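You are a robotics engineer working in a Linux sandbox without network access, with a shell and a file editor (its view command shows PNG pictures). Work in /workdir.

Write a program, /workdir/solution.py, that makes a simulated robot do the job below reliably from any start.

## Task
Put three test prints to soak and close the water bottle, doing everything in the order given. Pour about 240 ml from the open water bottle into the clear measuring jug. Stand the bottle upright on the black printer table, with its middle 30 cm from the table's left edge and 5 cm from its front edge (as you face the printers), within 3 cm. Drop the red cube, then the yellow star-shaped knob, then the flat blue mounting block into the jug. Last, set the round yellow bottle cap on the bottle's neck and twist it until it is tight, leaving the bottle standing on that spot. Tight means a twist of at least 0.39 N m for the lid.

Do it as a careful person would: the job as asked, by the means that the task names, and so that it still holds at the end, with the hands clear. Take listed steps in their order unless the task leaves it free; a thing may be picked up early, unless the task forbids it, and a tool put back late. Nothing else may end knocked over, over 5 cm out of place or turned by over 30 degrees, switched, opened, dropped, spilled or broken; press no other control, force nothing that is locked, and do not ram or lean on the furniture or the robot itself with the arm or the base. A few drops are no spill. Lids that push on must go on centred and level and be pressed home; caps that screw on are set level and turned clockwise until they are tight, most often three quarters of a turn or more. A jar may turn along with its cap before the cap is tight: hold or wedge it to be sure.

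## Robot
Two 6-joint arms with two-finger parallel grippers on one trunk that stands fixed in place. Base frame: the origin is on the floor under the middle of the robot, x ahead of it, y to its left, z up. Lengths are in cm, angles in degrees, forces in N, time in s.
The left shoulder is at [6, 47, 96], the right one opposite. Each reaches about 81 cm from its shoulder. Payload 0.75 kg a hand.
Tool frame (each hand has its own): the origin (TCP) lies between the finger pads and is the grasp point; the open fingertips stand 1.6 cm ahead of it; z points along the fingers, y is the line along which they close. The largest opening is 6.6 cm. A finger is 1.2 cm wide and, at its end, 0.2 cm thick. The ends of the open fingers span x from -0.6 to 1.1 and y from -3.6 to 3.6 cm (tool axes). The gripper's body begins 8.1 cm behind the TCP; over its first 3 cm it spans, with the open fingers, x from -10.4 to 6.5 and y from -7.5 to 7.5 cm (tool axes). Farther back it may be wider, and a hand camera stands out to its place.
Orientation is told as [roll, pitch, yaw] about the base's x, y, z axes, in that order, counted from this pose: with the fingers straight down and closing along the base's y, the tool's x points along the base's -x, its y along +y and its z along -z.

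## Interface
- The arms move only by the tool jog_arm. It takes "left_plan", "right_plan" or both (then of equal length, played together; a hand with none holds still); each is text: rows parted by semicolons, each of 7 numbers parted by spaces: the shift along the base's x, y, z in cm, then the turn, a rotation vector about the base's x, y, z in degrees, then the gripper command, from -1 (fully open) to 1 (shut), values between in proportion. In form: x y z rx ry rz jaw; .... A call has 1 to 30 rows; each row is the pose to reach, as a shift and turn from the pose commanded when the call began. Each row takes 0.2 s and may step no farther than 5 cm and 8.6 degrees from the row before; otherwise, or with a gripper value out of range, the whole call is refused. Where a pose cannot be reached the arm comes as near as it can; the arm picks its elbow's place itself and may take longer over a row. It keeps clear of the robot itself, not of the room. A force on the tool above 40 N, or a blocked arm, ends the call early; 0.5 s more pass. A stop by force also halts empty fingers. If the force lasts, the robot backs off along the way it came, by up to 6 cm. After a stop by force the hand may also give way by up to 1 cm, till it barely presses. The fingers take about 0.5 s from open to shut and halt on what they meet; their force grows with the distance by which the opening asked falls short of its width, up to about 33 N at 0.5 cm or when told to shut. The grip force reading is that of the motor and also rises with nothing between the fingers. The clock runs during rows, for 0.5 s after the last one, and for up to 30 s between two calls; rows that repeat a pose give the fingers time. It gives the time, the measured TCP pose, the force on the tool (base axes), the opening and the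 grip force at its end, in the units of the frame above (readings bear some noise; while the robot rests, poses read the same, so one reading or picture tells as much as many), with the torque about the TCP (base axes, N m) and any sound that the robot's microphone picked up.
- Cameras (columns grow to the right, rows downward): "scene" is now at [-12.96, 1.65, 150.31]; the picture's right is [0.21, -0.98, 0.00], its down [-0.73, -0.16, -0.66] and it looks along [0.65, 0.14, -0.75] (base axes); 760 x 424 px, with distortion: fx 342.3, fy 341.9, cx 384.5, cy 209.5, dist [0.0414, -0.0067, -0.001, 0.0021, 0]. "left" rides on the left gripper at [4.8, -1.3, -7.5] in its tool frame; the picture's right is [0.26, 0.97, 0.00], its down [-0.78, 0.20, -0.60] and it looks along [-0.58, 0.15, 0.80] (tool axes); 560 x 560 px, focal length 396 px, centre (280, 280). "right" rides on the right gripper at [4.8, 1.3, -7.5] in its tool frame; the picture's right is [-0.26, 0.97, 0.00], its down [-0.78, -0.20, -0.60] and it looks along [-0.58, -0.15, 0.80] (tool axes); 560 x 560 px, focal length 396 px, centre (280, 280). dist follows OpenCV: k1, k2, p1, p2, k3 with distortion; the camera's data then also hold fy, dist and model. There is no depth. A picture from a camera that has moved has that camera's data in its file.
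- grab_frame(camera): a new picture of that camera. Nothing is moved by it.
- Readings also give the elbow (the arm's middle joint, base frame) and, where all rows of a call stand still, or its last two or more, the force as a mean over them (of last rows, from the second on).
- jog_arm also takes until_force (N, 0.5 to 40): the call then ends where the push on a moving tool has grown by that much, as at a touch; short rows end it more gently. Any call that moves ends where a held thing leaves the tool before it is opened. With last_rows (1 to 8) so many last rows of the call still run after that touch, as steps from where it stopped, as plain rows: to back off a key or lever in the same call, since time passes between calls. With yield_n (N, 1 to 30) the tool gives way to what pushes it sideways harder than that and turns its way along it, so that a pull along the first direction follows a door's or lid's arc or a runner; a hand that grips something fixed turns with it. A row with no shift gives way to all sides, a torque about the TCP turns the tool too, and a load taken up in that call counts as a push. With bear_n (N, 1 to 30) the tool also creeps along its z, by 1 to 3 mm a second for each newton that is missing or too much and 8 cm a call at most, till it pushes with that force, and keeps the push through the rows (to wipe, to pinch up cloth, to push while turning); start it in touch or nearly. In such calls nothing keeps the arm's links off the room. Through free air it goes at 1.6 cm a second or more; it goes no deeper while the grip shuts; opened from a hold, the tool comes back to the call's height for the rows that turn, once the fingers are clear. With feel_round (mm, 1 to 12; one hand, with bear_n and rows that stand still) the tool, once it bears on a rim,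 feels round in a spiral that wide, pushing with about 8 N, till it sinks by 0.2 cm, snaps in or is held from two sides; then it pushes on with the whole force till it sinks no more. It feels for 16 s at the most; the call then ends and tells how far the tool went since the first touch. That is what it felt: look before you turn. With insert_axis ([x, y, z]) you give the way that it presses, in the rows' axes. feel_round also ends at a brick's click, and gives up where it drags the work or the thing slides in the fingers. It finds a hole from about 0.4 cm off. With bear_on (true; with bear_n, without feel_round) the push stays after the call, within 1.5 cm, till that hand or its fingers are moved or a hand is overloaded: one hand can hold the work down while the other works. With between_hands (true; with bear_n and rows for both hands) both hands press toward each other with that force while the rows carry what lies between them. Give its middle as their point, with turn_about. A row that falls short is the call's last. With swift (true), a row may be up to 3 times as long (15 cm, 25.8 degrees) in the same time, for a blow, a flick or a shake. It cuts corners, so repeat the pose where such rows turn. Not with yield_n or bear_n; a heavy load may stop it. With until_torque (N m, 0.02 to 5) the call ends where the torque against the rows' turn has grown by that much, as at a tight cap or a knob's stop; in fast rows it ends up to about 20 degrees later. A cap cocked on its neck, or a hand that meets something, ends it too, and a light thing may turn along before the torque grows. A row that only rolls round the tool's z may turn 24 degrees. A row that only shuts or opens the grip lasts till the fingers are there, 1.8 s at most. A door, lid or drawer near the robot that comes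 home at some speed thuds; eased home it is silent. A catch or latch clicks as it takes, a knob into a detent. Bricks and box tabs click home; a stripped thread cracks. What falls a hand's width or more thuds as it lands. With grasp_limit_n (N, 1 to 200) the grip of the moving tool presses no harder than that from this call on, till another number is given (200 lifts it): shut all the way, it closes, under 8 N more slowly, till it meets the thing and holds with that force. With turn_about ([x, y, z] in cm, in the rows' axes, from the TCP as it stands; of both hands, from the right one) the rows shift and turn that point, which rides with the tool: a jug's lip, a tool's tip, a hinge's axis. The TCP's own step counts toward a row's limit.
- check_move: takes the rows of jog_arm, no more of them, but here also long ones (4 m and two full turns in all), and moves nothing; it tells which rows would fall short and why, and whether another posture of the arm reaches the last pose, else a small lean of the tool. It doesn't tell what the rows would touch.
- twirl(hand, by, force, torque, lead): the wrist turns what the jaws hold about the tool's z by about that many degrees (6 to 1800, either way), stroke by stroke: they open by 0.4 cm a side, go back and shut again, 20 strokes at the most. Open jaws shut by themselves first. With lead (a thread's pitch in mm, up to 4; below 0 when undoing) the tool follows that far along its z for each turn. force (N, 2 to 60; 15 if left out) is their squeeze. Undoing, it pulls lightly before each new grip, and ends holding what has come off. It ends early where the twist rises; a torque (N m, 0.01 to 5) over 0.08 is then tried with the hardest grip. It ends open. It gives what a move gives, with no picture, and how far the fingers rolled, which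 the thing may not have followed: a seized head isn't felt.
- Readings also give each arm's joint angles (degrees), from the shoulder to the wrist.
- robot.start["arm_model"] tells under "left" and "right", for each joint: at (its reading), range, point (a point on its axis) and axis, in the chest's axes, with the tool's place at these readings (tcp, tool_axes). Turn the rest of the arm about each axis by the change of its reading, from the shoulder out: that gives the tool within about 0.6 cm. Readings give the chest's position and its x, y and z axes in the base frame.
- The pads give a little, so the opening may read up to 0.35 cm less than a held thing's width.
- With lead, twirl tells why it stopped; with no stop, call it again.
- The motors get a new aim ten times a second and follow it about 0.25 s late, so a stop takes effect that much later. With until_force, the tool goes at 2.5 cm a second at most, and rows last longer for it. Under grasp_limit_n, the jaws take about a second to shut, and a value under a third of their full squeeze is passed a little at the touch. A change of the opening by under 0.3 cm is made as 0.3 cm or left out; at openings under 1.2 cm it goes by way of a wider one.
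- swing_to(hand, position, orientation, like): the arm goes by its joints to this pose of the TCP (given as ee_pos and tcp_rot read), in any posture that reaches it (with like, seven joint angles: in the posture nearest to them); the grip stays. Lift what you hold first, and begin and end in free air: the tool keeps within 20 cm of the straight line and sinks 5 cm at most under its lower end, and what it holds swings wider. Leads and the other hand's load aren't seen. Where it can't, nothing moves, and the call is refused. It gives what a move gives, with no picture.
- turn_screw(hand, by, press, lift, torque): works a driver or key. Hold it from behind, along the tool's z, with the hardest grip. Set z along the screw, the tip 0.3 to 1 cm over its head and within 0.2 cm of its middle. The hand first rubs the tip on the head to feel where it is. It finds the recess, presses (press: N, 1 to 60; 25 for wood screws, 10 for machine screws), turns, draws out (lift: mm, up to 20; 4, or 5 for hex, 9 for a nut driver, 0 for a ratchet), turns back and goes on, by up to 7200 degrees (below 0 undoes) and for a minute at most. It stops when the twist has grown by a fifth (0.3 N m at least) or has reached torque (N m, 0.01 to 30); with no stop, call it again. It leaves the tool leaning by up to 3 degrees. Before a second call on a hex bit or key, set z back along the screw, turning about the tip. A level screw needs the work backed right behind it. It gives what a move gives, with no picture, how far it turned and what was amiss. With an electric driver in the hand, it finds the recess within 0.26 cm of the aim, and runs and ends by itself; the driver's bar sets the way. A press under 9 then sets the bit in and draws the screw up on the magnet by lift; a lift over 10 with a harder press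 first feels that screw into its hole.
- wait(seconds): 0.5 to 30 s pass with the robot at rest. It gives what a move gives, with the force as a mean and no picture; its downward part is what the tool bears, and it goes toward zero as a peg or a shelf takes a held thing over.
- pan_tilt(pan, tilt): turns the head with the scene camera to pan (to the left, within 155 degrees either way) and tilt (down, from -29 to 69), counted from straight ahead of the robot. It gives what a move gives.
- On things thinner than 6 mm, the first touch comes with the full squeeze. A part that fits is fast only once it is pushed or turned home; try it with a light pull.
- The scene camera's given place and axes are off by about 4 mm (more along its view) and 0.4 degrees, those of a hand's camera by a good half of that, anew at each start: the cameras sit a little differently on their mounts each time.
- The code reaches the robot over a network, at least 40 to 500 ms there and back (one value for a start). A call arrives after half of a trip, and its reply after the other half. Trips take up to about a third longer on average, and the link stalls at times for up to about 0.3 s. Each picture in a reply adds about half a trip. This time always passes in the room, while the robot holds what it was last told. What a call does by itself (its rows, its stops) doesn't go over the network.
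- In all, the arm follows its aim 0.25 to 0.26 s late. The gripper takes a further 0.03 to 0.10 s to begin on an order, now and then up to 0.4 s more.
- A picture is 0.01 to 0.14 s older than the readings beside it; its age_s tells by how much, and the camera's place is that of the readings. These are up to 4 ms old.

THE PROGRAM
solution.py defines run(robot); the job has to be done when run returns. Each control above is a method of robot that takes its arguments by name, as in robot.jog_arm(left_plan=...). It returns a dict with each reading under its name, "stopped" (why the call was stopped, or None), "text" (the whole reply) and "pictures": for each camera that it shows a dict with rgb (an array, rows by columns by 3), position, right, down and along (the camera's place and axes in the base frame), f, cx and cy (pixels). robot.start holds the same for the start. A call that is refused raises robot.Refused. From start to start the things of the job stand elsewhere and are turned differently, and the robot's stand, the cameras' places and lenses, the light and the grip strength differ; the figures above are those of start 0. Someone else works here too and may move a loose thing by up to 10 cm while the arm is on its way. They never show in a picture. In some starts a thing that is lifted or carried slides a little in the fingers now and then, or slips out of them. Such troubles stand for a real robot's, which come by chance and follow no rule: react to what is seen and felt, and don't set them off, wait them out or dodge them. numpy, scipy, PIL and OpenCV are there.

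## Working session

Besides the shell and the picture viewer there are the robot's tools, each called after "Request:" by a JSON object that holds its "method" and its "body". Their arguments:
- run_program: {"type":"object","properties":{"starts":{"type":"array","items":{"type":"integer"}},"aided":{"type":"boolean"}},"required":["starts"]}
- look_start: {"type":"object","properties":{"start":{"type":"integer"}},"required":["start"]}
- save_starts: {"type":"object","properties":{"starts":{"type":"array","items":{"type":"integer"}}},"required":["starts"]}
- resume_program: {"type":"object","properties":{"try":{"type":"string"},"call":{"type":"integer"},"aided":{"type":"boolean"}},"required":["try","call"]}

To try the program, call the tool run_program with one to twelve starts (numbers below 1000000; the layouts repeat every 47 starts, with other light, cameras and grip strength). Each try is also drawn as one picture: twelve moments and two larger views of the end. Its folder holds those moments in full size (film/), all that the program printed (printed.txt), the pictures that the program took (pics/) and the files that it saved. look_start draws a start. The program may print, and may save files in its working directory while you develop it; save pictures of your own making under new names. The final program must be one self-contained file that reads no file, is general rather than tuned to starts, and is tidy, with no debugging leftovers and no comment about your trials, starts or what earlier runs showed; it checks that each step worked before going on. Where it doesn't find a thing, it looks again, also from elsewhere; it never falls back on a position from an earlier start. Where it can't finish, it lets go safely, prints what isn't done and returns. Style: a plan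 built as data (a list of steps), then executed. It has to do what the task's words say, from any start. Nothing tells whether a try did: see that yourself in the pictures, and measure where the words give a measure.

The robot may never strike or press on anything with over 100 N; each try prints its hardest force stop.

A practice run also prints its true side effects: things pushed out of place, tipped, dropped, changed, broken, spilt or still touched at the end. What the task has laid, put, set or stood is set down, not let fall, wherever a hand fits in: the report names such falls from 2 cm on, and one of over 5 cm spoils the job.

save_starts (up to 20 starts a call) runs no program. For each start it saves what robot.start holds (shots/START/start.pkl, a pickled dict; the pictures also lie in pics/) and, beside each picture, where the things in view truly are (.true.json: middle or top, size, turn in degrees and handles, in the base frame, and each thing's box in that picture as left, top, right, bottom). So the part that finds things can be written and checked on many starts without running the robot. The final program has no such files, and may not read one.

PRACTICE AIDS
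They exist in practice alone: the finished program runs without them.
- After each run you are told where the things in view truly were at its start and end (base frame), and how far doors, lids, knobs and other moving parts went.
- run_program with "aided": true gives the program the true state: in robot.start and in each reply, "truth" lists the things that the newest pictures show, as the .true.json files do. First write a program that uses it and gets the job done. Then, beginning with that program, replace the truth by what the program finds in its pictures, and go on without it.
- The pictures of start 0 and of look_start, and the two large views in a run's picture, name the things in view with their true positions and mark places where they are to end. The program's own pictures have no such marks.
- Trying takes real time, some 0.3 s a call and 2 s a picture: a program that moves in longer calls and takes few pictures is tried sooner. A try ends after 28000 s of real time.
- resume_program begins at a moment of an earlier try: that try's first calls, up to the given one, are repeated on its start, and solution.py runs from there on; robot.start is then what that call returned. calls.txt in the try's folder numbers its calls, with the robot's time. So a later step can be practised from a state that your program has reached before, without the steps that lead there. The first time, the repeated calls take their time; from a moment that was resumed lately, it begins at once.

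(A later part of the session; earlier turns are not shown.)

Request:
{"method": "run_program", "body": {"starts": [3,12,20,34], "aided": true}}

```text
start 3: the program ran to its end; ended at 1398 s after 810 calls; force stops 0; side effects: none; picture: runs/041_start3/film.png
truly, at the start (base frame, cm): water bottle middle [44.3, -6.3, 86.6], turned -82.0 degrees; measuring jug middle [37.4, 9.1, 83.2], turned 19.0 degrees; printer table top [40.0, -2.0, 76.0], turned -90.0 degrees; printed cube middle [33.7, -3.5, 77.5], turned -49.0 degrees; printed knob middle [43.4, -14.9, 77.3], turned 157.0 degrees; printed mount middle [44.0, -23.0, 77.0], turned -90.0 degrees; printed bracket middle [35.1, -23.8, 77.0], turned 2.0 degrees; belt tension knob middle [48.7, -4.0, 81.6], turned to 150.0 degrees (shut 0.0, open 180.0); lid middle [33.0, -9.0, 76.6], turned -90.0 degrees; blue mount brass insert middle [44.0, -23.0, 78.3], slid to -0.0 (shut 0.0, open 0.6); printed fan cover middle [39.3, -31.3, 77.3], turned -85.0 degrees; data cable middle [51.8, -2.8, 78.5]; filament scrap middle [47.7, -24.1, 76.2], turned -70.0 degrees; small printer print key middle [57.5, -24.7, 79.6], slid to -0.0 (shut 0.0, open 0.2)
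truly, at the end (base frame, cm): water bottle middle [34.7, -16.5, 86.6], turned -88.0 degrees; measuring jug middle [37.4, 9.1, 83.2], turned 20.0 degrees; printer table top [40.0, -2.0, 76.0], turned -90.0 degrees; printed cube middle [34.3, 10.7, 80.1], turned -160.0 degrees; printed knob middle [56.7, -16.8, 77.3], turned 79.0 degrees; printed mount middle [36.3, 7.7, 79.9], turned -140.0 degrees; large printer print key middle [32.9, -51.0, 81.1], slid to -0.0 (shut 0.0, open 0.2); large printer heat key middle [32.9, -53.3, 81.1], slid to -0.0 (shut 0.0, open 0.2); large printer park key middle [32.9, -55.5, 81.1], slid to -0.0 (shut 0.0, open 0.2); printed fan cover middle [39.3, -31.3, 77.3], turned -85.0 degrees; printed bracket middle [35.1, -23.8, 77.0], turned 2.0 degrees
truly, parts that move: belt tension knob turns from 0 (shut) to 180 (open) degrees: 150 at the start, 150 to 150 on the way, 150 at the end; blue mount brass insert slides from 0 (shut) to 6 (open) mm: -0 at the start, -0 to -0 on the way, 0 at the end; small printer print key slides from 0 (shut) to 2 (open) mm: -0 at the start, -0 to -0 on the way, -0 at the end; near spool dryer lid turns from 0 (shut) to 98 (open) degrees: -0 at the start, -0 to -0 on the way, -0 at the end; large printer print key slides from 0 (shut) to 2 (open) mm: -0 at the start, -0 to -0 on the way, -0 at the end; small printer park key slides from 0 (shut) to 2 (open) mm: -0 at the start, -0 to -0 on the way, -0 at the end; camera light button slides from 0 (shut) to 2 (open) mm: -0 at the start, -0 to -0 on the way, -0 at the end; small printer heat key slides from 0 (shut) to 2 (open) mm: -0 at the start, -0 to -0 on the way, -0 at the end

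start 12: the program ran to its end; ended at 1444 s after 813 calls; force stops 0; side effects: none; picture: runs/041_start12/film.png
truly, at the start (base frame, cm): water bottle middle [41.2, 5.5, 86.6], turned 130.0 degrees; measuring jug middle [36.9, 19.1, 83.2], turned 146.0 degrees; printer table top [40.0, 8.0, 76.0], turned -90.0 degrees; printed cube middle [32.0, 7.3, 77.5], turned 75.0 degrees; printed knob middle [44.0, -6.0, 77.3], turned -90.0 degrees; printed mount middle [44.0, -13.0, 77.0], turned -90.0 degrees; lid middle [33.0, 1.0, 76.6], turned -90.0 degrees; printed bracket middle [35.1, -13.8, 77.0], turned 2.0 degrees; belt tension knob middle [48.7, 6.0, 81.6], turned to 150.0 degrees (shut 0.0, open 180.0); blue mount brass insert middle [44.0, -13.0, 78.3], slid to -0.0 (shut 0.0, open 0.6); printed fan cover middle [39.3, -21.3, 77.3], turned -85.0 degrees; data cable middle [51.8, 7.2, 78.5]; filament scrap middle [47.7, -14.1, 76.2], turned -70.0 degrees; motor cable middle [62.9, 20.1, 82.9]; filament tube middle [73.8, 13.5, 109.6]; filament tube middle [74.0, 13.6, 109.9]
truly, at the end (base frame, cm): water bottle middle [34.3, -6.3, 86.6], turned 120.0 degrees; measuring jug middle [36.8, 19.1, 83.2], turned 147.0 degrees; printer table top [40.0, 8.0, 76.0], turned -90.0 degrees; printed cube middle [35.6, 17.3, 80.2], turned 114.0 degrees; large printer print key middle [32.9, -41.0, 81.1], slid to -0.0 (shut 0.0, open 0.2); large printer heat key middle [32.9, -43.3, 81.1], slid to -0.0 (shut 0.0, open 0.2); large printer park key middle [32.9, -45.5, 81.1], slid to -0.0 (shut 0.0, open 0.2); lid middle [34.3, -6.3, 97.0], turned -13.0 degrees; printed fan cover middle [39.3, -21.3, 77.3], turned -85.0 degrees
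truly, parts that move: belt tension knob turns from 0 (shut) to 180 (open) degrees: 150 at the start, 150 to 150 on the way, 150 at the end; blue mount brass insert slides from 0 (shut) to 6 (open) mm: -0 at the start, -0 to -0 on the way, 0 at the end; small printer print key slides from 0 (shut) to 2 (open) mm: -0 at the start, -0 to -0 on the way, -0 at the end; small printer heat key slides from 0 (shut) to 2 (open) mm: -0 at the start, -0 to -0 on the way, -0 at the end; large printer print key slides from 0 (shut) to 2 (open) mm: -0 at the start, -0 to -0 on the way, -0 at the end; camera light button slides from 0 (shut) to 2 (open) mm: -0 at the start, -0 to -0 on the way, -0 at the end; small printer park key slides from 0 (shut) to 2 (open) mm: -0 at the start, -0 to -0 on the way, -0 at the end; large printer bed slides from 0 (shut) to 330 (open) mm: 0 at the start, 0 to 0 on the way, 0 at the end

start 20: the program ran to its end; ended at 693 s after 398 calls; force stops 0; side effects: none; picture: runs/041_start20/film.png
truly, at the start (base frame, cm): water bottle middle [45.0, 3.0, 86.6], turned -90.0 degrees; measuring jug middle [41.5, 19.3, 83.2], turned 15.0 degrees; printer table top [45.0, 8.0, 76.0], turned -90.0 degrees; printed cube middle [41.0, 7.5, 77.5], turned -90.0 degrees; printed knob middle [48.0, -4.7, 77.3], turned 56.0 degrees; printed mount middle [49.0, -13.0, 77.0], turned -90.0 degrees; printed bracket middle [40.1, -13.8, 77.0], turned 2.0 degrees; lid middle [38.0, 1.0, 76.6], turned -90.0 degrees; blue mount brass insert middle [49.0, -13.0, 78.3], slid to -0.0 (shut 0.0, open 0.6); printed fan cover middle [44.3, -21.3, 77.3], turned -85.0 degrees; belt tension knob middle [53.7, 6.0, 81.6], turned to 150.0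 degrees (shut 0.0, open 180.0); filament scrap middle [52.7, -14.1, 76.2], turned -70.0 degrees; large printer print key middle [37.9, -41.0, 81.1], slid to -0.0 (shut 0.0, open 0.2); data cable middle [56.8, 7.2, 78.5]
truly, at the end (base frame, cm): water bottle middle [39.0, -5.8, 86.6], turned -94.0 degrees; measuring jug middle [41.5, 19.3, 83.2], turned 15.0 degrees; printer table top [45.0, 8.0, 76.0], turned -90.0 degrees; printed cube middle [37.5, 17.1, 80.3], turned -47.0 degrees; printed knob middle [42.2, 17.0, 79.4], turned -128.0 degrees; printed mount middle [39.7, 20.9, 79.8], turned -144.0 degrees; large printer print key middle [37.9, -41.0, 81.1], slid to -0.0 (shut 0.0, open 0.2); large printer heat key middle [37.9, -43.3, 81.1], slid to -0.0 (shut 0.0, open 0.2); large printer park key middle [37.9, -45.5, 81.1], slid to -0.0 (shut 0.0, open 0.2); lid middle [39.0, -5.8, 97.0], turned -165.0 degrees
truly, parts that move: blue mount brass insert slides from 0 (shut) to 6 (open) mm: -0 at the start, -0 to -0 on the way, 0 at the end; belt tension knob turns from 0 (shut) to 180 (open) degrees: 150 at the start, 150 to 150 on the way, 150 at the end; large printer print key slides from 0 (shut) to 2 (open) mm: -0 at the start, -0 to -0 on the way, -0 at the end; large printer heat key slides from 0 (shut) to 2 (open) mm: -0 at the start, -0 to -0 on the way, -0 at the end; large printer park key slides from 0 (shut) to 2 (open) mm: -0 at the start, -0 to -0 on the way, -0 at the end; camera light button slides from 0 (shut) to 2 (open) mm: -0 at the start, -0 to -0 on the way, -0 at the end; small printer park key slides from 0 (shut) to 2 (open) mm: -0 at the start, -0 to -0 on the way, -0 at the end; small printer heat key slides from 0 (shut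) to 2 (open) mm: -0 at the start, -0 to -0 on the way, -0 at the end

start 34: the program ran to its end; ended at 1240 s after 712 calls; force stops 2, the hardest at 40 N; side effects: scrap was pushed out of place; picture: runs/041_start34/film.png
truly, at the start (base frame, cm): water bottle middle [43.5, -0.4, 86.6], turned -72.0 degrees; measuring jug middle [36.8, 11.3, 83.2], turned 43.0 degrees; printer table top [40.0, 3.0, 76.0], turned -90.0 degrees; printed cube middle [32.1, 3.2, 77.5], turned -143.0 degrees; printed knob middle [45.6, -10.6, 77.3], turned -93.0 degrees; printed mount middle [44.0, -18.0, 77.0], turned -90.0 degrees; lid middle [33.0, -4.0, 76.6], turned -90.0 degrees; printed bracket middle [35.1, -18.8, 77.0], turned 2.0 degrees; blue mount brass insert middle [44.0, -18.0, 78.3], slid to -0.0 (shut 0.0, open 0.6); data cable middle [51.8, 2.2, 78.5]; printed fan cover middle [39.3, -26.3, 77.3], turned -85.0 degrees; filament scrap middle [52.8, -1.9, 76.3], turned -20.0 degrees; filament scrap middle [47.7, -19.1, 76.2], turned -70.0 degrees
truly, at the end (base frame, cm): water bottle middle [33.7, -9.9, 86.6], turned -96.0 degrees; measuring jug middle [36.8, 11.3, 83.2], turned 43.0 degrees; printer table top [40.0, 3.0, 76.0], turned -90.0 degrees; printed cube middle [38.3, 11.4, 80.2], turned -58.0 degrees; printed knob middle [34.5, 7.2, 79.5], turned -69.0 degrees; printed mount middle [34.2, 11.4, 79.6], turned -39.0 degrees; lid middle [33.7, -9.9, 97.0], turned -176.0 degrees; large printer print key middle [32.9, -46.0, 81.1], slid to -0.0 (shut 0.0, open 0.2); large printer heat key middle [32.9, -48.3, 81.1], slid to -0.0 (shut 0.0, open 0.2); large printer park key middle [32.9, -50.5, 81.1], slid to -0.0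 (shut 0.0, open 0.2); printed fan cover middle [39.3, -26.3, 77.3], turned -85.0 degrees; printed bracket middle [35.1, -18.8, 77.0], turned 2.0 degrees
truly, parts that move: blue mount brass insert slides from 0 (shut) to 6 (open) mm: -0 at the start, -0 to -0 on the way, 0 at the end; large printer print key slides from 0 (shut) to 2 (open) mm: -0 at the start, -0 to -0 on the way, -0 at the end; belt tension knob turns from 0 (shut) to 180 (open) degrees: 150 at the start, 150 to 150 on the way, 150 at the end; camera light button slides from 0 (shut) to 2 (open) mm: -0 at the start, -0 to -0 on the way, -0 at the end; small printer park key slides from 0 (shut) to 2 (open) mm: -0 at the start, -0 to -0 on the way, -0 at the end; small printer heat key slides from 0 (shut) to 2 (open) mm: -0 at the start, -0 to -0 on the way, -0 at the end; small printer print key slides from 0 (shut) to 2 (open) mm: -0 at the start, -0 to -0 on the way, -0 at the end; small printer bed slides from 0 (shut) to 190 (open) mm: 0 at the start, 0 to 0 on the way, 0 at the end
```

```bash
cd /workdir; cat > show.sh <<'P'
# brief log of a run
for d in "$@"; do echo "=== $d"; grep -v 'check \|slid\|floats\|search\|support\|errors\|cap in hand\| at \|opening\|tilt \|hook\|twisted\|gripped\|STOP.*torque grew\|== done\|corner\| lies' runs/$d/o.txt | grep -v "${X:-found}" | cut -c1-140; done
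P
X='found \(bottle\|jug\)' sh show.sh 041_start3 041_start12 041_start34
```

```text
=== 041_start3
56 found cube ([33.95 -3.37 75.95] 41.03 0.68)
56 found knob ([43.6 -14.71 75.95] 37.22 0.69)
56 found mount ([44.42 -22.85 75.95] 90.00 0.66)
56 found cap ([33.19 -8.85 75.95] 0.00 0.73)
60 pick cap right [0.72 56.28 89.97 0. 1.8 0. 0. ] [0.07 0. 0. ] 0 0.92
78 down 17.50 45 [0.15 0.22 -0.07] [2.2 -1.8 9.3]
90 bottle 20 8 2.28 [-0.44 -0.13 0. ] 0.43
104 pour 10 20.10 1.60
139 poured 235.16 235.16
153 stood 15 1.40 [0.18 -1.36 0.04] 1.24 [-4.1 -10.2 15.2]
166 pick cube right [4.63 130.33 77.87 -2.84 1.8 0.01 0. ] [0.09 0.06 0. ] 1 0.97
173 drop 60 70 11.50 0.00 1.22
188 pick knob right [10.65 -84.27 130.86 0. 1.8 0. 0. ] [0.18 0. 0. ] -1 0.92
195 drop 285 120 11.50 0.00 1.55
INJECT slip knob 9.05
trouble: injected slip
261 found knob ([47.12 -29.58 75.95] -9.51 0.40)
261 found mount ([44.42 -22.82 75.95] 90.00 0.70)
261 found cap ([47.82 -29.51 75.95] 0.00 0.78)
265 pick knob right [15.38 -13.12 90. 0.15 1.79 0. 0. ] [0.46 -0.73 0. ] 37 0.39
trouble: the knob is not where it was
325 found knob ([48.44 -29.07 75.95] 55.78 0.41)
325 found mount ([44.42 -22.78 75.95] 89.74 0.79)
325 found cap ([47.83 -29.48 75.95] 0.00 0.79)
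329 pick knob right [16.89 2.95 90. 0. 1.8 0. 0. ] [-0.73 0.65 0. ] -50 0.38
trouble: the knob is not where it was
390 found knob ([47.28 -29.5 75.95] -4.52 0.43)
390 found mount ([44.42 -22.82 75.95] 89.67 0.73)
390 found cap ([47.82 -29.5 75.95] 0.00 0.80)
394 pick knob right [14.38 -13.14 90.02 0. 1.8 0. 0. ] [0.78 -0.82 0. ] 33 0.38
trouble: the knob is not where it was
454 found knob ([48.38 -29.02 75.95] 1.15 0.41)
454 found mount ([44.4 -22.83 75.95] 89.30 0.68)
454 found cap ([47.8 -29.49 75.95] 0.00 0.73)
458 pick knob right [17.91 47.03 79.19 0. 1.8 0. 0. ] [0.45 0.1 0. ] 4 0.44
465 drop 60 70 13.00 0.00 1.32
481 pick mount right [11.62 99.16 84.85 0. 1.65 0.8 -0.01] [-0.07 0. 0. ] 1 0.83
488 drop 60 70 13.00 0.00 1.52
trouble: the mount is not seen in the jug
561 found mount ([37.74 6.76 75.95] 61.04 0.09)
561 found cap ([56.31 -16.85 75.95] 0.00 0.40)
trouble: no hand fits around the cap
621 found cap ([56.2 -16.13 75.95] 0.00 0.40)
trouble: no hand fits around the cap
682 found cap ([56.57 -17.35 75.95] 0.00 0.41)
trouble: no hand fits around the cap
744 found cap ([56.71 -17.45 75.95] 0.00 0.44)
trouble: no hand fits around the cap
804 found cap ([56.3 -16.79 75.95] 0.00 0.38)
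trouble: no hand fits around the cap
not done: screw the cap on tight; leave the bottle on its spot
=== 041_start12
57 found cube ([31.68 7.57 75.9 ] 74.08 0.83)
57 found knob ([43.62 -5.75 75.9 ] 30.22 0.66)
57 found mount ([43.75 -12.73 75.9 ] 90.00 0.85)
57 found cap ([32.79 1.29 75.9 ] 0.00 0.73)
61 pick cap right [1.44 82.97 76.64 0. 1.8 0. 0. ] [-0.08 -0.01 0. ] 0 0.91
INJECT slip cap 2.63
trouble: injected slip
103 found cube ([31.68 7.55 75.9 ] 73.84 0.90)
103 found knob ([43.68 -5.72 75.9 ] 30.00 0.53)
103 found mount ([43.7 -12.73 75.9 ] 90.00 0.63)
STOP 104 jog_arm stopped in row 15 (right hand): the held thing left the tool; the commanded pose is now the measured one
trouble: the right arm stopped: stopped in row 15 (right hand): the held thing left the tool; the commanded pose is now the measured one
trouble: the right arm stopped: it fell short
210 found cube ([31.68 7.58 75.9 ] 74.55 0.86)
210 found knob ([43.61 -5.75 75.9 ] 30.11 0.66)
210 found mount ([43.75 -12.77 75.9 ] 90.00 0.83)
210 found cap ([49.03 -18.56 75.9 ] 0.00 0.40)
218 bottle 30 8 2.13 [-0.45 -0.17 0. ] 0.43
232 pour 35 20.10 1.21
271 poured 239.07 239.07
285 stood 20 1.50 [0.16 -1.49 0.01] 0.73 [-3.9 -8.7 11. ]
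298 pick cube left [2.41 -15.45 58.27 0. 1.8 0. 0. ] [0.05 -0.01 0. ] 0 0.93
308 drop 30 80 11.50 0.00 1.41
323 pick knob right [3.18 92.37 48.88 0.17 1.8 0. 0. ] [0.14 0.01 0. ] 0 0.88
330 drop 90 30 14.50 0.00 1.39
345 pick mount right [11.09 98.38 78.08 1.25 1.8 0.96 -0.01] [0. 0.05 0. ] 0 0.99
INJECT slip mount 2.61
trouble: injected slip
386 found cap ([49.05 -18.84 75.9 ] 0.00 0.83)
386 drop 60 40 16.00 0.00 2.57
406 bottle -45 8 2.13 [-0.28 0.35 0. ] 0.40
418 pick cap right [0.82 0. 90. 0. 1.8 0. 0. ] [-0.08 1.56 0. ] 0 0.31
trouble: the cap is not where it was
481 found cap ([54.63 -21.31 75.9 ] 0.00 0.40)
trouble: no hand fits around the cap
541 found cap ([54.75 -21.56 75.9 ] 0.00 0.44)
trouble: no hand fits around the cap
601 found cap ([49.51 -17. 75.9 ] 0.00 0.44)
610 bottle -45 8 2.14 [-0.39 0.33 0. ] 0.38
621 pick cap right [5.2 0. 90. 0. 1.8 0. 0. ] [0.17 -0.03 0. ] 0 0.47
MOVED 627 jog_arm lid (49.10 -17.70 77.60) (48.70 -17.10 77.60) 90
635 top [0.08 0.07 0. ] 0.43
650 top [-0.37 -0.3 0. ] 0.50
STOP 658 jog_arm stopped in row 11 (right hand): the held thing left the tool; the commanded pose is now the measured one
trouble: the right arm stopped: stopped in row 11 (right hand): the held thing left the tool; the commanded pose is now the measured one
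722 found cap ([37.84 2.61 75.9 ] 0.00 0.68)
727 pick cap right [10.97 163.31 134.14 0. 1.8 0. 0. ] [0.05 0.07 0. ] 0 0.88
741 down 2.50 49 [0.13 0.02 -0.03] [-5.3 -10.5 10.6]
754 bottle -50 8 2.61 [-0.26 0.41 0. ] 0.41
766 pick cap right [0.97 0. 90. 0. 1.8 0. 0. ] [-0.01 -0.07 0. ] 0 0.90
779 top [-0.01 -0.02 0. ] 0.56
792 top [-0.06 0.3 0. ] 0.88
810 top [-0.28 -0.19 0. ] 0.46
810 off spot [-0.74 -1.29 0. ]
all steps are done
=== 041_start34
57 found cube ([32.19 3.01 76.02] 36.39 0.79)
57 found knob ([45.7 -10.81 76.02] 26.66 0.65)
57 found mount ([44.14 -18.25 76.02] 90.00 0.79)
57 found cap ([32.97 -4.27 76.02] 0.00 0.79)
61 pick cap right [1.41 48.85 75.56 0. 1.8 0. 0. ] [0.04 0.04 0. ] 0 0.96
82 down 19.00 45 [0.21 0.1 0.12] [-6.5 -3.1 5.5]
94 bottle 40 8 2.08 [-0.46 -0.29 0. ] 0.48
110 pour 10 20.10 1.58
149 poured 241.02 241.02
163 stood 20 1.50 [0.22 -1.32 0.01] 1.14 [-3.4 -9.2 14.1]
176 pick cube right [21.96 94.48 61.02 -11.44 1.8 -0.03 -0.03] [0.03 0. 0. ] 1 0.99
STOP 183 jog_arm stopped in row 8 (right hand): the held thing left the tool; the commanded pose is now the measured one
trouble: the right arm stopped: stopped in row 8 (right hand): the held thing left the tool; the commanded pose is now the measured one
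trouble: the right arm stopped: it fell short
289 found cube ([37.79 -0.93 76.02] 31.77 0.79)
289 found knob ([45.71 -10.79 76.02] 26.68 0.76)
289 found mount ([44.12 -18.23 76.02] 90.00 0.78)
289 found cap ([49.19 -25.2 76.02] 0.00 0.82)
MOVED 292 jog_arm printed cube (37.70 -0.70 77.50) (42.30 -2.10 77.50) 90
MOVED 293 wait printed cube (42.30 -2.10 77.50) (44.30 -2.80 77.50) 90
294 pick cube right [17.68 -70.12 103.03 -9.44 1.8 0. 0. ] [0. 0. 0.] -39 0.00
trouble: the cube is not where it was
354 found cube ([44.51 -2.87 76.02] 28.54 0.73)
354 found knob ([45.69 -10.79 76.02] 26.88 0.75)
354 found mount ([44.12 -18.23 76.02] 90.00 0.77)
354 found cap ([49.18 -25.16 76.02] 0.00 0.82)
358 pick cube right [5.96 26.21 86.33 7.77 1.8 -0. 0. ] [-0.14 -0.12 0. ] 0 0.94
372 drop 60 70 11.50 0.00 1.07
387 pick knob right [4.3 -17.06 93.39 -0.92 1.8 0. 0. ] [0. -0. 0.] 0 0.97
INJECT slip knob 2.55
trouble: injected slip
431 found mount ([44.11 -18.25 76.02] 88.65 0.62)
431 found cap ([49.1 -25.12 76.02] 0.00 0.57)
431 drop 60 70 11.50 0.00 1.48
463 found mount ([44.1 -18.25 76.02] 87.14 0.72)
463 found cap ([49.26 -25.06 76.02] 0.00 0.82)
463 drop 60 70 11.50 0.00 1.48
491 found mount ([44.15 -18.28 76.02] 87.56 0.63)
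491 found cap ([49.23 -24.99 76.02] 0.00 0.68)
491 drop 60 70 11.50 0.00 1.48
506 pick mount right [11.57 94.99 83.12 2.51 1.75 1.3 -0.04] [-0.06 0.07 0. ] 2 1.00
515 drop 90 60 13.00 0.00 1.41
INJECT slip mount 10.44
trouble: injected slip
trouble: the right arm stopped: it fell short
625 found mount ([45.88 -17.02 76.02] 85.53 0.72)
625 found cap ([49.17 -25.19 76.02] 0.00 0.82)
629 pick mount right [9.88 -4.47 94.13 0. 1.6 -0.24 0. ] [0. 0.06 0. ] 0 0.97
636 drop 45 60 14.50 0.00 1.40
654 bottle -45 14 2.08 [-0.3 0.22 0. ] 0.58
665 pick cap right [0.75 10. 90. 0. 1.8 0. 0. ] [0.07 0. 0. ] 0 0.97
678 top [0. 0.1 0. ] 0.62
MOVED 685 jog_arm water bottle (34.50 -11.20 86.70) (34.20 -9.80 86.70) 1
691 top [-0.84 0.77 0. ] 0.89
709 top [-0.66 0.68 0. ] 0.44
709 off spot [-1.4 0.01 0. ]
all steps are done
```

```bash
cd /workdir; ls; ls src; wc -l src/*; cat solution.py; cat dev.py
```

```text
__pycache__
an.py
ba.py
build.sh
camerr.py
data.py
dev.py
e1.py
e10.py
e11.py
e12.py
e13.py
e14.py
e15.py
e16.py
e17.py
e18.py
e19.py
e2.py
e20.py
e21.py
e22.py
e23.py
e24.py
e25.py
e26.py
e27.py
e28.py
e29.py
e3.py
e30.py
e31.py
e32.py
e33.py
e34.py
e35.py
e36.py
e37.py
e38.py
e39.py
e4.py
e5.py
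e6.py
e7.py
e8.py
e9.py
ed.py
final.py
finalize.py
fit.py
lay.py
lib.py
m.txt
m1.py
m2.py
m2.txt
mock.py
mont.py
pics
recal.py
runs
shots
show.sh
sol.py
solution.py
src
src_038
src_040
start0
sv.py
t1.py
t10.py
t11.py
t12.py
t13.py
t14.py
t15.py
t16.py
t17.py
t18.py
t19.py
t2.py
t20.py
t21.py
t22.py
t23.py
t24.py
t27.py
t3.py
t4.py
t5.py
t6.py
t7.py
t8.py
t9.py
tab.py
truecams.pkl
v
a_geom.py
b_view.py
c_arm.py
d_room.py
e_find.py
f_gauge.py
g_job.py
h_pour.py
i_pick.py
j_cap.py
k_run.py
  146 src/a_geom.py
  199 src/b_view.py
  251 src/c_arm.py
  152 src/d_room.py
  181 src/e_find.py
   93 src/f_gauge.py
  165 src/g_job.py
  180 src/h_pour.py
  178 src/i_pick.py
  163 src/j_cap.py
   72 src/k_run.py
 1780 total
import sys;sys.path.insert(0,'/workdir')
from dev import *
def run(robot):faulty(robot,{3:[(slip,'knob',9),(jam,)],12:[(slip,'cap',2.5),(slip,'mount',2.5)],20:[(slip,'bottle',1),(slip,'cube',2.5)],34:[(slip,'mount',10),(slip,'knob',2.5)]})
from sol import *
import pickle,os,time,sol,copy,traceback
np.set_printoptions(precision=2,suppress=True,linewidth=220)
def fmt(x):
    if isinstance(x,(float,np.floating)):return f'{x:.2f}'
    if isinstance(x,(tuple,list)):return '('+' '.join(map(fmt,x))+')'
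    return ' '.join(str(x).split()).replace('[ ','[')
def P(*a):print(*map(fmt,a),file=open('o.txt','a'))
NAMES={'bottle':'water bottle','jug':'measuring jug','cube':'printed cube','knob':'printed knob','mount':'printed mount','cap':'lid'}
CUR={'views':[],'rec':None}
class Rec:
    """records all calls"""
    def __init__(s,robot):s._r=robot;s.start=robot.start;s.Refused=robot.Refused;s.log=[('start',{},robot.start)];s.n=0;s.true={};CUR['rec']=s
    def __getattr__(s,n):
        if n.startswith('_'):raise AttributeError(n)
        def f(**k):
            r=getattr(s._r,n)(**k);s.n+=1;s.log.append((n,k,{a:b for a,b in r.items() if a!='pictures'}))
            if r.get('stopped'):P('STOP',s.n,n,r['stopped'][:120])
            if r.get('sound') or r.get('sounds'):P('SOUND',s.n,r.get('sound') or r.get('sounds'))
            for t in r.get('truth') or []:
                if 'centre' in t and t['name'] in NAMES.values():
                    o=s.true.get(t['name']);s.true[t['name']]=t
                    if o and min(o['centre'][2],t['centre'][2])>0 and abs(o['centre'][2]-t['centre'][2])<.3 and norm(np.array(o['centre'])-t['centre'])>.7 and t.get('foot_top_z',[99])[0]<76.3:P('MOVED',s.n,n,t['name'],o['centre'],t['centre'],t.get('tilt'))
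            return r
        return f
    def __reduce__(s):return (int,(s.n,))
    def save(s):pickle.dump(s.log,open('log.pkl','wb'));pickle.dump(CUR['views'],open('V.pkl','wb'))
def keep(job):pickle.dump(job,open(f'state{job.robot.n}.pkl','wb'))
def log(*a):
    R=CUR['rec']
    if R is None:return
    for x in a:
        if isinstance(x,View):
            v=copy.copy(x);v.maps={};v.features=None;v.n=R.n;v.true=dict(R.true);v.original=None;CUR['views'].append(v)
    if a[0]=='view':return
    if a[0]=='done':keep(a[2]);P('== done',a[1],'state',R.n,'t',max(x.time for x in a[2].arms.values()));return
    def T():
        if 'lid' not in R.true or 'water bottle' not in R.true:return ''
        a,b=R.true['lid'],R.true['water bottle']
        return np.array(a['centre'])-b['centre'],a['tilt'],b['tilt'],a['yaw'],b['yaw']
    P(R.n,*[T() if isinstance(x,str) and x=='T' else x for x in a if not isinstance(x,View)])
sol.print=P;sol.log=log
def restore(path,robot=None):
    job=pickle.load(open('/workdir/runs/'+path,'rb'))
    if hasattr(job,'finished'):job.placed=job.finished
    job.twisted=getattr(job,'twisted',0.);job.doubts=getattr(job,'doubts',[])
    if robot is not None:
        R=Rec(robot);R.n=job.robot;job.robot=R;R.start=pickle.load(open('/workdir/runs/'+path.split('/')[0]+'/log.pkl','rb'))[0][2]
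        R.log[0]=('start',{},R.start)
        for a in job.arms.values():a.robot=R
    return job
def full(robot):
    R=Rec(robot)
    try:sol.run(R)
    except Exception:P(traceback.format_exc()[-900:])
    finally:R.save()
def resume(robot,path,first,last=99):
    J=restore(path,robot)
    try:
        for words,step,args in PLAN[first:last]:
            if not J.carry_out(step,args):P('FAILED',words);J.let_go();break
            log('done',words,J)
    except Exception:P(traceback.format_exc()[-900:])
    finally:J.robot.save()
def which(robot):
    for s in range(47):
        if pickle.load(open(f'/workdir/shots/{s}/start.pkl','rb'))['left_ee_pos']==robot.start['left_ee_pos']:return s
def slip(robot,name,rise):
    """the thing is let fall once, when it has been lifted this high"""
    jog=Arm.jog;todo=[1]
    def new(arm,commands,**o):
        if todo and arm.held and arm.held.name==name and arm.jaw>.9:
            z=(lambda t,a:(t+a@arm.held.foot)[...,2]-76)(*arm.chain.forward(np.array(commands)+arm.errors[:6]))
            if z.max()>rise and z[0]<rise:
                k=int(np.argmax(z>rise));jog(arm,commands[:k+1]);todo.pop();P('INJECT slip',name,z[k])
                for j in(-.9,1):arm.note(arm.robot.jog_arm(**{arm.name+'_plan':';'.join([f'0 0 0 0 0 0 {j}']*4)}))
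                raise Trouble('injected slip')
        return jog(arm,commands,**o)
    Arm.jog=new
def jam(robot):
    tw=Capping.twist_cap;todo=[1]
    def new(s,most,spin,**o):
        if todo:todo.pop();tw(s,60,spin);P('INJECT jam');return True
        return tw(s,most,spin,**o)
    Capping.twist_cap=new
def faulty(robot,table):
    for f,*a in table[which(robot)]:f(robot,*a)
    full(robot)
```

```bash
cd /workdir; cat src/a_geom.py src/b_view.py
```

```text
import copy
from collections import namedtuple
from contextlib import suppress
from itertools import product

import cv2
import numpy as np
from scipy import ndimage, sparse
from scipy.optimize import least_squares
from scipy.sparse.csgraph import connected_components
from scipy.spatial.transform import Rotation

WATER = 240            # ml
BOTTLE_SPOT = 5, 30    # cm from the table's front edge and from its left edge
TIGHT = 0.39           # N m

HANDS = ("left", "right")
UP = np.array([0.0, 0.0, 1.0])
TOOL_DOWN = np.diag([-1.0, 1.0, -1.0])


def log(*words):
    pass


class Trouble(Exception):
    """A step could not be done."""


# ---------------------------------------------------------------- geometry (cm, degrees)

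def turn(vector):
    return Rotation.from_rotvec(np.asarray(vector, float), degrees=True).as_matrix()


def turn_vector(matrix):
    return Rotation.from_matrix(matrix).as_rotvec(degrees=True)


def about(axis, angle):
    """Rotation matrices about the x (0), y (1) or z (2) axis, for one angle or many."""
    angle = np.radians(np.asarray(angle, float))
    i, j = (axis + 1) % 3, (axis + 2) % 3
    matrix = np.zeros(angle.shape + (3, 3))
    matrix[..., axis, axis] = 1
    matrix[..., i, i] = matrix[..., j, j] = np.cos(angle)
    matrix[..., j, i] = np.sin(angle)
    matrix[..., i, j] = -np.sin(angle)
    return matrix


def tool_axes(heading, dip, roll=0.0):
    """Tool axes for fingers that point along a compass heading, dip degrees below level."""
    return about(2, heading) @ about(1, np.asarray(dip, float) - 90) @ TOOL_DOWN @ about(2, roll)


def level(heading):
    return about(2, heading)[..., 0]


def heading_of(vector):
    return np.degrees(np.arctan2(vector[..., 1], vector[..., 0]))


def norm(vector):
    return np.linalg.norm(vector, axis=-1)


def unit(vector):
    return vector / norm(vector)[..., None]


def wrap(angle, period=360.0):
    return (angle + period / 2) % period - period / 2


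def grid(*choices):
    """All combinations of the choices, one array for each."""
    return [values.ravel() for values in np.meshgrid(*choices, indexing="ij")]


def scatter(chance, count, spread):
    """Rows of random changes with these spreads; each row leaves some of the values alone."""
    return spread * chance.normal(size=(count, len(spread))) * (chance.random((count, len(spread))) < 0.6)


class Kinematics:
    """One arm: shoulder yaw and pitch, elbow, and a roll-pitch-roll wrist."""

    JOINTS = [0, 1, 3, 4, 5, 6]

    def __init__(self, start, hand):
        model = start["arm_model"][hand]
        points = np.array(model["point"])[self.JOINTS]
        upper = points[2] - points[1]
        self.side = np.sign(model["axis"][0][2])
        self.shoulder = points[1] + np.round(start["chest position"], 1)
        self.upper, self.fore = norm(upper), norm(points[4] - points[2])
        self.hand = norm(np.array(model["tcp"]) - points[4])
        outward = upper @ level(self.side * model["at"][0])
        self.bend = np.degrees(np.arctan2(outward, upper[2])) - model["at"][1]
        self.limits = np.array(model["range"])[self.JOINTS]
        self.base = np.eye(3)

    def displaced(self, shift, lean):
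        """The same arm with its base shifted, and leaning about x and y."""
        chain = copy.copy(self)
        chain.shoulder, chain.base = self.shoulder + shift, turn([*lean, 0])
        return chain

    def links(self, joints):
        """Elbow, wrist, forearm axes, TCP and tool axes."""
        q = np.moveaxis(np.asarray(joints, float), -1, 0)
        yaw = self.base @ about(2, self.side * q[0])
        elbow = self.shoulder + self.upper * (yaw @ about(1, q[1] + self.bend))[..., 2]
        forearm = yaw @ about(1, q[1] + q[2] - 90)
        wrist = elbow + self.fore * forearm[..., 0]
        axes = forearm @ about(0, self.side * q[3]) @ about(1, q[4]) @ about(0, self.side * q[5]) @ about(1, 90)
        return elbow, wrist, forearm, wrist + self.hand * axes[..., 2], axes

    def forward(self, joints):
        return self.links(joints)[3:]

    def inverse(self, tcp, axes, bent):
        """Joint angles with the wrist bent down (1) or up (-1); NaN where out of reach."""
        reach = (tcp - self.hand * axes[..., 2] - self.shoulder) @ self.base
        span = norm(reach)
        with np.errstate(invalid="ignore"):
            lift = np.degrees(np.arccos((self.upper ** 2 + span ** 2 - self.fore ** 2) / (2 * self.upper * span)))
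            drop = np.degrees(np.arccos((self.fore ** 2 + span ** 2 - self.upper ** 2) / (2 * self.fore * span)))
        rise, yaw = np.degrees(np.arcsin(reach[..., 2] / span)), heading_of(reach)
        pitch = 90 - rise - lift - self.bend
        forearm = self.base @ about(2, yaw) @ about(1, drop - rise)
        m = np.swapaxes(forearm, -1, -2) @ axes @ about(1, -90)
        wrist = np.degrees([np.arctan2(bent * m[..., 1, 0], -bent * m[..., 2, 0]),
                            bent * np.arccos(np.clip(m[..., 0, 0], -1, 1)),
                            np.arctan2(bent * m[..., 0, 1], bent * m[..., 0, 2])])
        return np.stack([self.side * yaw, pitch, drop - rise + 90 - pitch,
                         self.side * wrist[0], wrist[1], self.side * wrist[2]], -1)

    def refine(self, tcp, axes, joints):
        """The joint angles near the given ones that put the tool at this pose."""
        def error(q):
            place, turned = self.forward(q)
            return np.r_[place - tcp, 0.1 * turn_vector(turned @ axes.T), 0.003 * (q - joints)]
        return least_squares(error, joints, method="lm").x
# ---------------------------------------------------------------- pictures and self-calibration

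class View:
    """A picture with the place and axes of its camera."""

    def __init__(self, name, picture, joints=None, opening=0.0):
        self.name, self.rgb, self.joints, self.opening = name, picture["rgb"], joints, opening
        self.place = np.array(picture["position"], float)
        self.axes = Rotation.from_matrix(np.array([picture[k] for k in ("right", "down", "along")]).T).as_matrix()
        self.told = self.place, self.axes
        self.focal = np.array([picture["f"], picture.get("fy", picture["f"])])
        self.centre = np.array([picture["cx"], picture["cy"]]) - 0.5
        self.distortion = np.array(picture.get("dist", np.zeros(5)), float)
        self.grey = cv2.cvtColor(self.rgb, cv2.COLOR_RGB2GRAY)
        self.clear = np.full(self.grey.shape, 255, np.uint8)
        self.features, self.maps = None, {}

    def project(self, points):
        local = (np.asarray(points, float) - self.place) @ self.axes
        depth = np.maximum(local[..., 2], 0.1)
        x, y = local[..., 0] / depth, local[..., 1] / depth
        if self.distortion.any():
            k1, k2, p1, p2, k3 = self.distortion
            r2 = np.minimum(x * x + y * y, 4.0)
            gain = 1 + r2 * (k1 + r2 * (k2 + r2 * k3))
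            x, y = (x * gain + 2 * p1 * x * y + p2 * (r2 + 2 * x * x),
                    y * gain + 2 * p2 * x * y + p1 * (r2 + 2 * y * y))
        return np.stack([x, y], -1) * self.focal + self.centre

    def flat(self, pixels):
        """Pixels as undistorted coordinates at unit depth."""
        scaled = (np.asarray(pixels, float) - self.centre) / self.focal
        return cv2.undistortPoints(scaled.reshape(-1, 1, 2), np.eye(3), self.distortion).reshape(scaled.shape)

    def sample(self, image, pixels):
        """Interpolated values of an image at these pixels; 0 outside it."""
        flat = np.clip(np.asarray(pixels, np.float32).reshape(-1, 2), -10, 5000)
        grid = np.concatenate([flat, np.zeros((-len(flat) % 512, 2), np.float32)]).reshape(-1, 512, 2)
        values = cv2.remap(image, grid, None, cv2.INTER_LINEAR).reshape((-1,) + image.shape[2:])
        return values[:len(flat)].reshape(np.shape(pixels)[:-1] + image.shape[2:])

    def sees(self, pixels):
        return self.sample(self.clear, pixels) == 255

    def cover(self, points, margin=4):
        """Marks the outline of these points as hidden."""
        ahead = points[(points - self.place) @ self.axes[:, 2] > 0.1]
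        if len(ahead) > 2:
            hull = cv2.convexHull(np.clip(self.project(ahead), -3e4, 3e4).astype(np.int32))
            cv2.fillConvexPoly(self.clear, hull, 0)
            cv2.polylines(self.clear, [hull], True, 0, 2 * margin)

    def cover_balls(self, centres, radii):
        depths = (centres - self.place) @ self.axes[:, 2]
        for pixel, size in zip(self.project(centres[depths > radii]), (radii / depths)[depths > radii]):
            cv2.circle(self.clear, np.clip(pixel, -3e4, 3e4).astype(int).tolist(), int(1.15 * size * self.focal[0]), 0, -1)

    def keypoints(self):
        """SIFT points found in the picture as redrawn from straight above, where level surfaces look alike."""
        if self.features is None:
            def ground(cells):
                return np.concatenate([cells * 0.1 + [20, -45], np.full(cells.shape[:-1] + (1,), 80.0)], -1)

            pixels = self.project(ground(np.stack(np.meshgrid(np.arange(620), np.arange(760)), -1)))
            above = self.sample(cv2.GaussianBlur(self.grey, (0, 0), 0.6), pixels)
            usable = cv2.erode(self.sees(pixels).astype(np.uint8), np.ones((9, 9)))
            sift = cv2.SIFT_create(2500, contrastThreshold=0.01, enable_precise_upscale=True)
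            spots = {(p.pt, p.size, p.octave) for p in sift.detect(above, usable)}
            points, marks = sift.compute(above, [cv2.KeyPoint(*pt, size, 0, 0, octave) for pt, size, octave in sorted(spots)])
            self.features = np.zeros((0, 2)), np.zeros((0, 128), np.float32)
            if len(points) > 8:
                self.features = (self.flat(self.project(ground(np.array([p.pt for p in points])))),
                                 np.sqrt(marks / np.maximum(marks.sum(1, keepdims=True), 1)))
        return self.features


def matches(first, second):
    """Index pairs of the keypoints that two views share."""
    (flat_a, marks_a), (flat_b, marks_b) = first.keypoints(), second.keypoints()
    if min(len(flat_a), len(flat_b)) < 20:
        return []
    likeness = marks_a @ marks_b.T
    a, b = np.arange(len(flat_a)), likeness.argmax(1)
    best, mutual = likeness[a, b], likeness.argmax(0)[b] == a
    likeness[a, b] = 0
    keep = mutual & (1 - best < 0.7 * (1 - likeness.max(1)))
    a, b = a[keep], b[keep]
    if len(a) < 20:
        return []
    _, agree = cv2.findEssentialMat(flat_a[a], flat_b[b], np.eye(3), cv2.USAC_MAGSAC, 0.999, 1.2 / first.focal[0])
    if agree is None or np.count_nonzero(agree) < 20:
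        return []
    return list(zip(a[agree[:, 0] > 0], b[agree[:, 0] > 0]))


def sightings(views):
    """For each sighting of a point seen in several views: view number, point number, coordinates."""
    first = np.cumsum([0] + [len(view.keypoints()[0]) for view in views])
    links = np.array([(first[i] + a, first[j] + b) for i in range(len(views)) for j in range(i)
                      for a, b in matches(views[i], views[j])]).reshape(-1, 2)
    graph = sparse.coo_matrix((np.ones(len(links)), links.T), shape=(first[-1], first[-1]))
    point = connected_components(graph, directed=False)[1]
    view = np.repeat(np.arange(len(views)), np.diff(first))
    count = np.bincount(point)
    distinct = np.bincount(np.unique(point * len(views) + view) // len(views))
    keep = ((count > 1) & (count == distinct))[point]
    flat = np.concatenate([v.keypoints()[0] for v in views])
    return view[keep], np.unique(point[keep], return_inverse=True)[1], flat[keep]


def summed(index, values, count):
    total = np.zeros((count,) + values.shape[1:])
    np.add.at(total, index, values)
    return total


def block_matrix(rows, columns, blocks, shape):
    i, j = np.indices(blocks.shape[1:])
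    i, j = rows[:, None, None] * blocks.shape[1] + i, columns[:, None, None] * blocks.shape[2] + j
    return sparse.csr_matrix((blocks.ravel(), (i.ravel(), j.ravel())), shape=shape)


def table_points(points):
    """Which of the points lie on the table top: the most crowded level plane near the front."""
    near = (points[:, 0] > 20) & (points[:, 0] < 48) & (np.abs(points[:, 1]) < 35) & (np.abs(points[:, 2] - 72) < 10)
    if near.sum() < 30:
        raise Trouble("the table top is not seen")
    heights = points[near, 2]
    top = heights[np.argmax((np.abs(heights - heights[:, None]) < 0.3).sum(1))]
    basis, plane = np.c_[points[:, :2], np.ones(len(points))], np.array([0, 0, top])
    for band in (0.6, 0.3, 0.2, 0.15):
        on = np.abs(basis @ plane - points[:, 2]) < band
        plane = np.linalg.lstsq(basis[on & near], points[on & near, 2], rcond=None)[0]
    return on & (points[:, 0] > 20) & (points[:, 0] < 70)


def adjust_bundle(views, model_pose, spread):
    """Fits the errors of joints and camera mounts, and the views' poses, to the points they share.

    The table top is taken to be level. Returns the errors and the table's points."""
    cam, pt, flat = sightings(views)
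    if len(pt) < 200:
        raise Trouble("the pictures share too few points")
    cams, pts, errors = len(views), pt.max() + 1, np.zeros(len(spread))
    slack = np.tile(np.repeat([0.03, np.radians(0.04)], 3), cams)
    for view in views:
        view.place, view.axes = model_pose(view, errors)

    def off_model(trial):
        poses = [model_pose(view, trial) for view in views]
        return np.concatenate([np.r_[view.place - place, np.radians(turn_vector(view.axes @ axes.T))]
                               for view, (place, axes) in zip(views, poses)]) / slack

    on_table = np.zeros(pts, bool)
    for noise in (40, 30, 20, 12, 8, 5, 3, 2, 1.5, 1, 0.8, 0.7, 0.6, 0.6, 0.6, 0.6):
        place, axes = np.array([v.place for v in views])[cam], np.array([v.axes for v in views])[cam]
        if noise > 1:
            ray = unit(np.einsum("nij,nj->ni", axes, np.c_[flat, np.ones(len(flat))]))
            across = np.eye(3) * 1.0001 - ray[:, :, None] * ray[:, None]
            target = across @ (place + 50 * ray)[..., None]
            points = np.linalg.solve(summed(pt, across, pts), summed(pt, target, pts))[..., 0]
        if noise == 0.7:
            on_table = table_points(points) & (np.bincount(pt) > 2)
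        sight = points[pt] - place
        local = np.einsum("nji,nj->ni", axes, sight)
        depth = np.maximum(local[:, 2:], 3)
        miss = 400 * (local[:, :2] / depth - flat)
        weight = ((local[:, 2] > 3) / (noise ** 2 + (miss ** 2).sum(1)))[:, None, None]
        by_point = (400 / depth)[..., None] * (axes[:, :, :2] - axes[:, :, 2:] * (local[:, :2] / depth)[:, None]).mT
        by_camera = np.concatenate([-by_point, np.cross(by_point, sight[:, None])], 2)
        level_weight = on_table / 0.06 ** 2
        lift = points[:, 2] - points[:, 2] @ on_table / max(on_table.sum(), 1)
        point_normal = summed(pt, weight * by_point.mT @ by_point, pts) + 1e-3 * np.eye(3)
        point_normal[:, 2, 2] += level_weight
        point_pull = summed(pt, weight * by_point.mT @ miss[..., None], pts).ravel() + np.outer(level_weight * lift, UP).ravel()
        inverse = block_matrix(np.arange(pts), np.arange(pts), np.linalg.inv(point_normal), (3 * pts, 3 * pts))

        # The unknowns besides the points: the views' poses, the table's height, the errors.
        shared = sparse.vstack([block_matrix(cam, pt, weight * by_camera.mT @ by_point, (6 * cams, 3 * pts)),
                                sparse.csr_matrix(-np.outer(level_weight, UP).reshape(1, -1))])
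        own = sparse.block_diag([block_matrix(cam, cam, weight * by_camera.mT @ by_camera, (6 * cams, 6 * cams)),
                                 [[level_weight.sum() + 1e-6]]])
        own_pull = np.r_[summed(cam, weight * by_camera.mT @ miss[..., None], cams).ravel(), -level_weight @ lift]
        off, split = off_model(errors), 6 * cams + 1
        by_error = np.array([off_model(errors + 0.01 * e) - off for e in np.eye(len(errors))]).T / 0.01
        tie = np.c_[np.diag(1 / slack), np.zeros(6 * cams), by_error]
        normal, pull = tie.T @ tie, tie.T @ off
        normal[:split, :split] += (own - shared @ inverse @ shared.T).toarray()
        normal[split:, split:] += np.diag(spread ** -2.0)
        pull += np.r_[own_pull - shared @ (inverse @ point_pull), errors / spread ** 2]
        step = -np.linalg.solve(normal, pull)
        errors = errors + step[split:]
        points = points - (inverse @ (point_pull + shared.T @ step[:split])).reshape(-1, 3)
        for view, change in zip(views, step[:6 * cams].reshape(-1, 6)):
            view.place, view.axes = view.place + change[:3], turn(np.degrees(change[3:])) @ view.axes
    log("support", np.bincount(cam, norm(miss) < 1.2, cams).astype(int))
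    if np.median(np.bincount(cam, norm(miss) < 1.2, cams)) < 50:
        raise Trouble("the pictures do not fit together")
    return errors, points[on_table]
```

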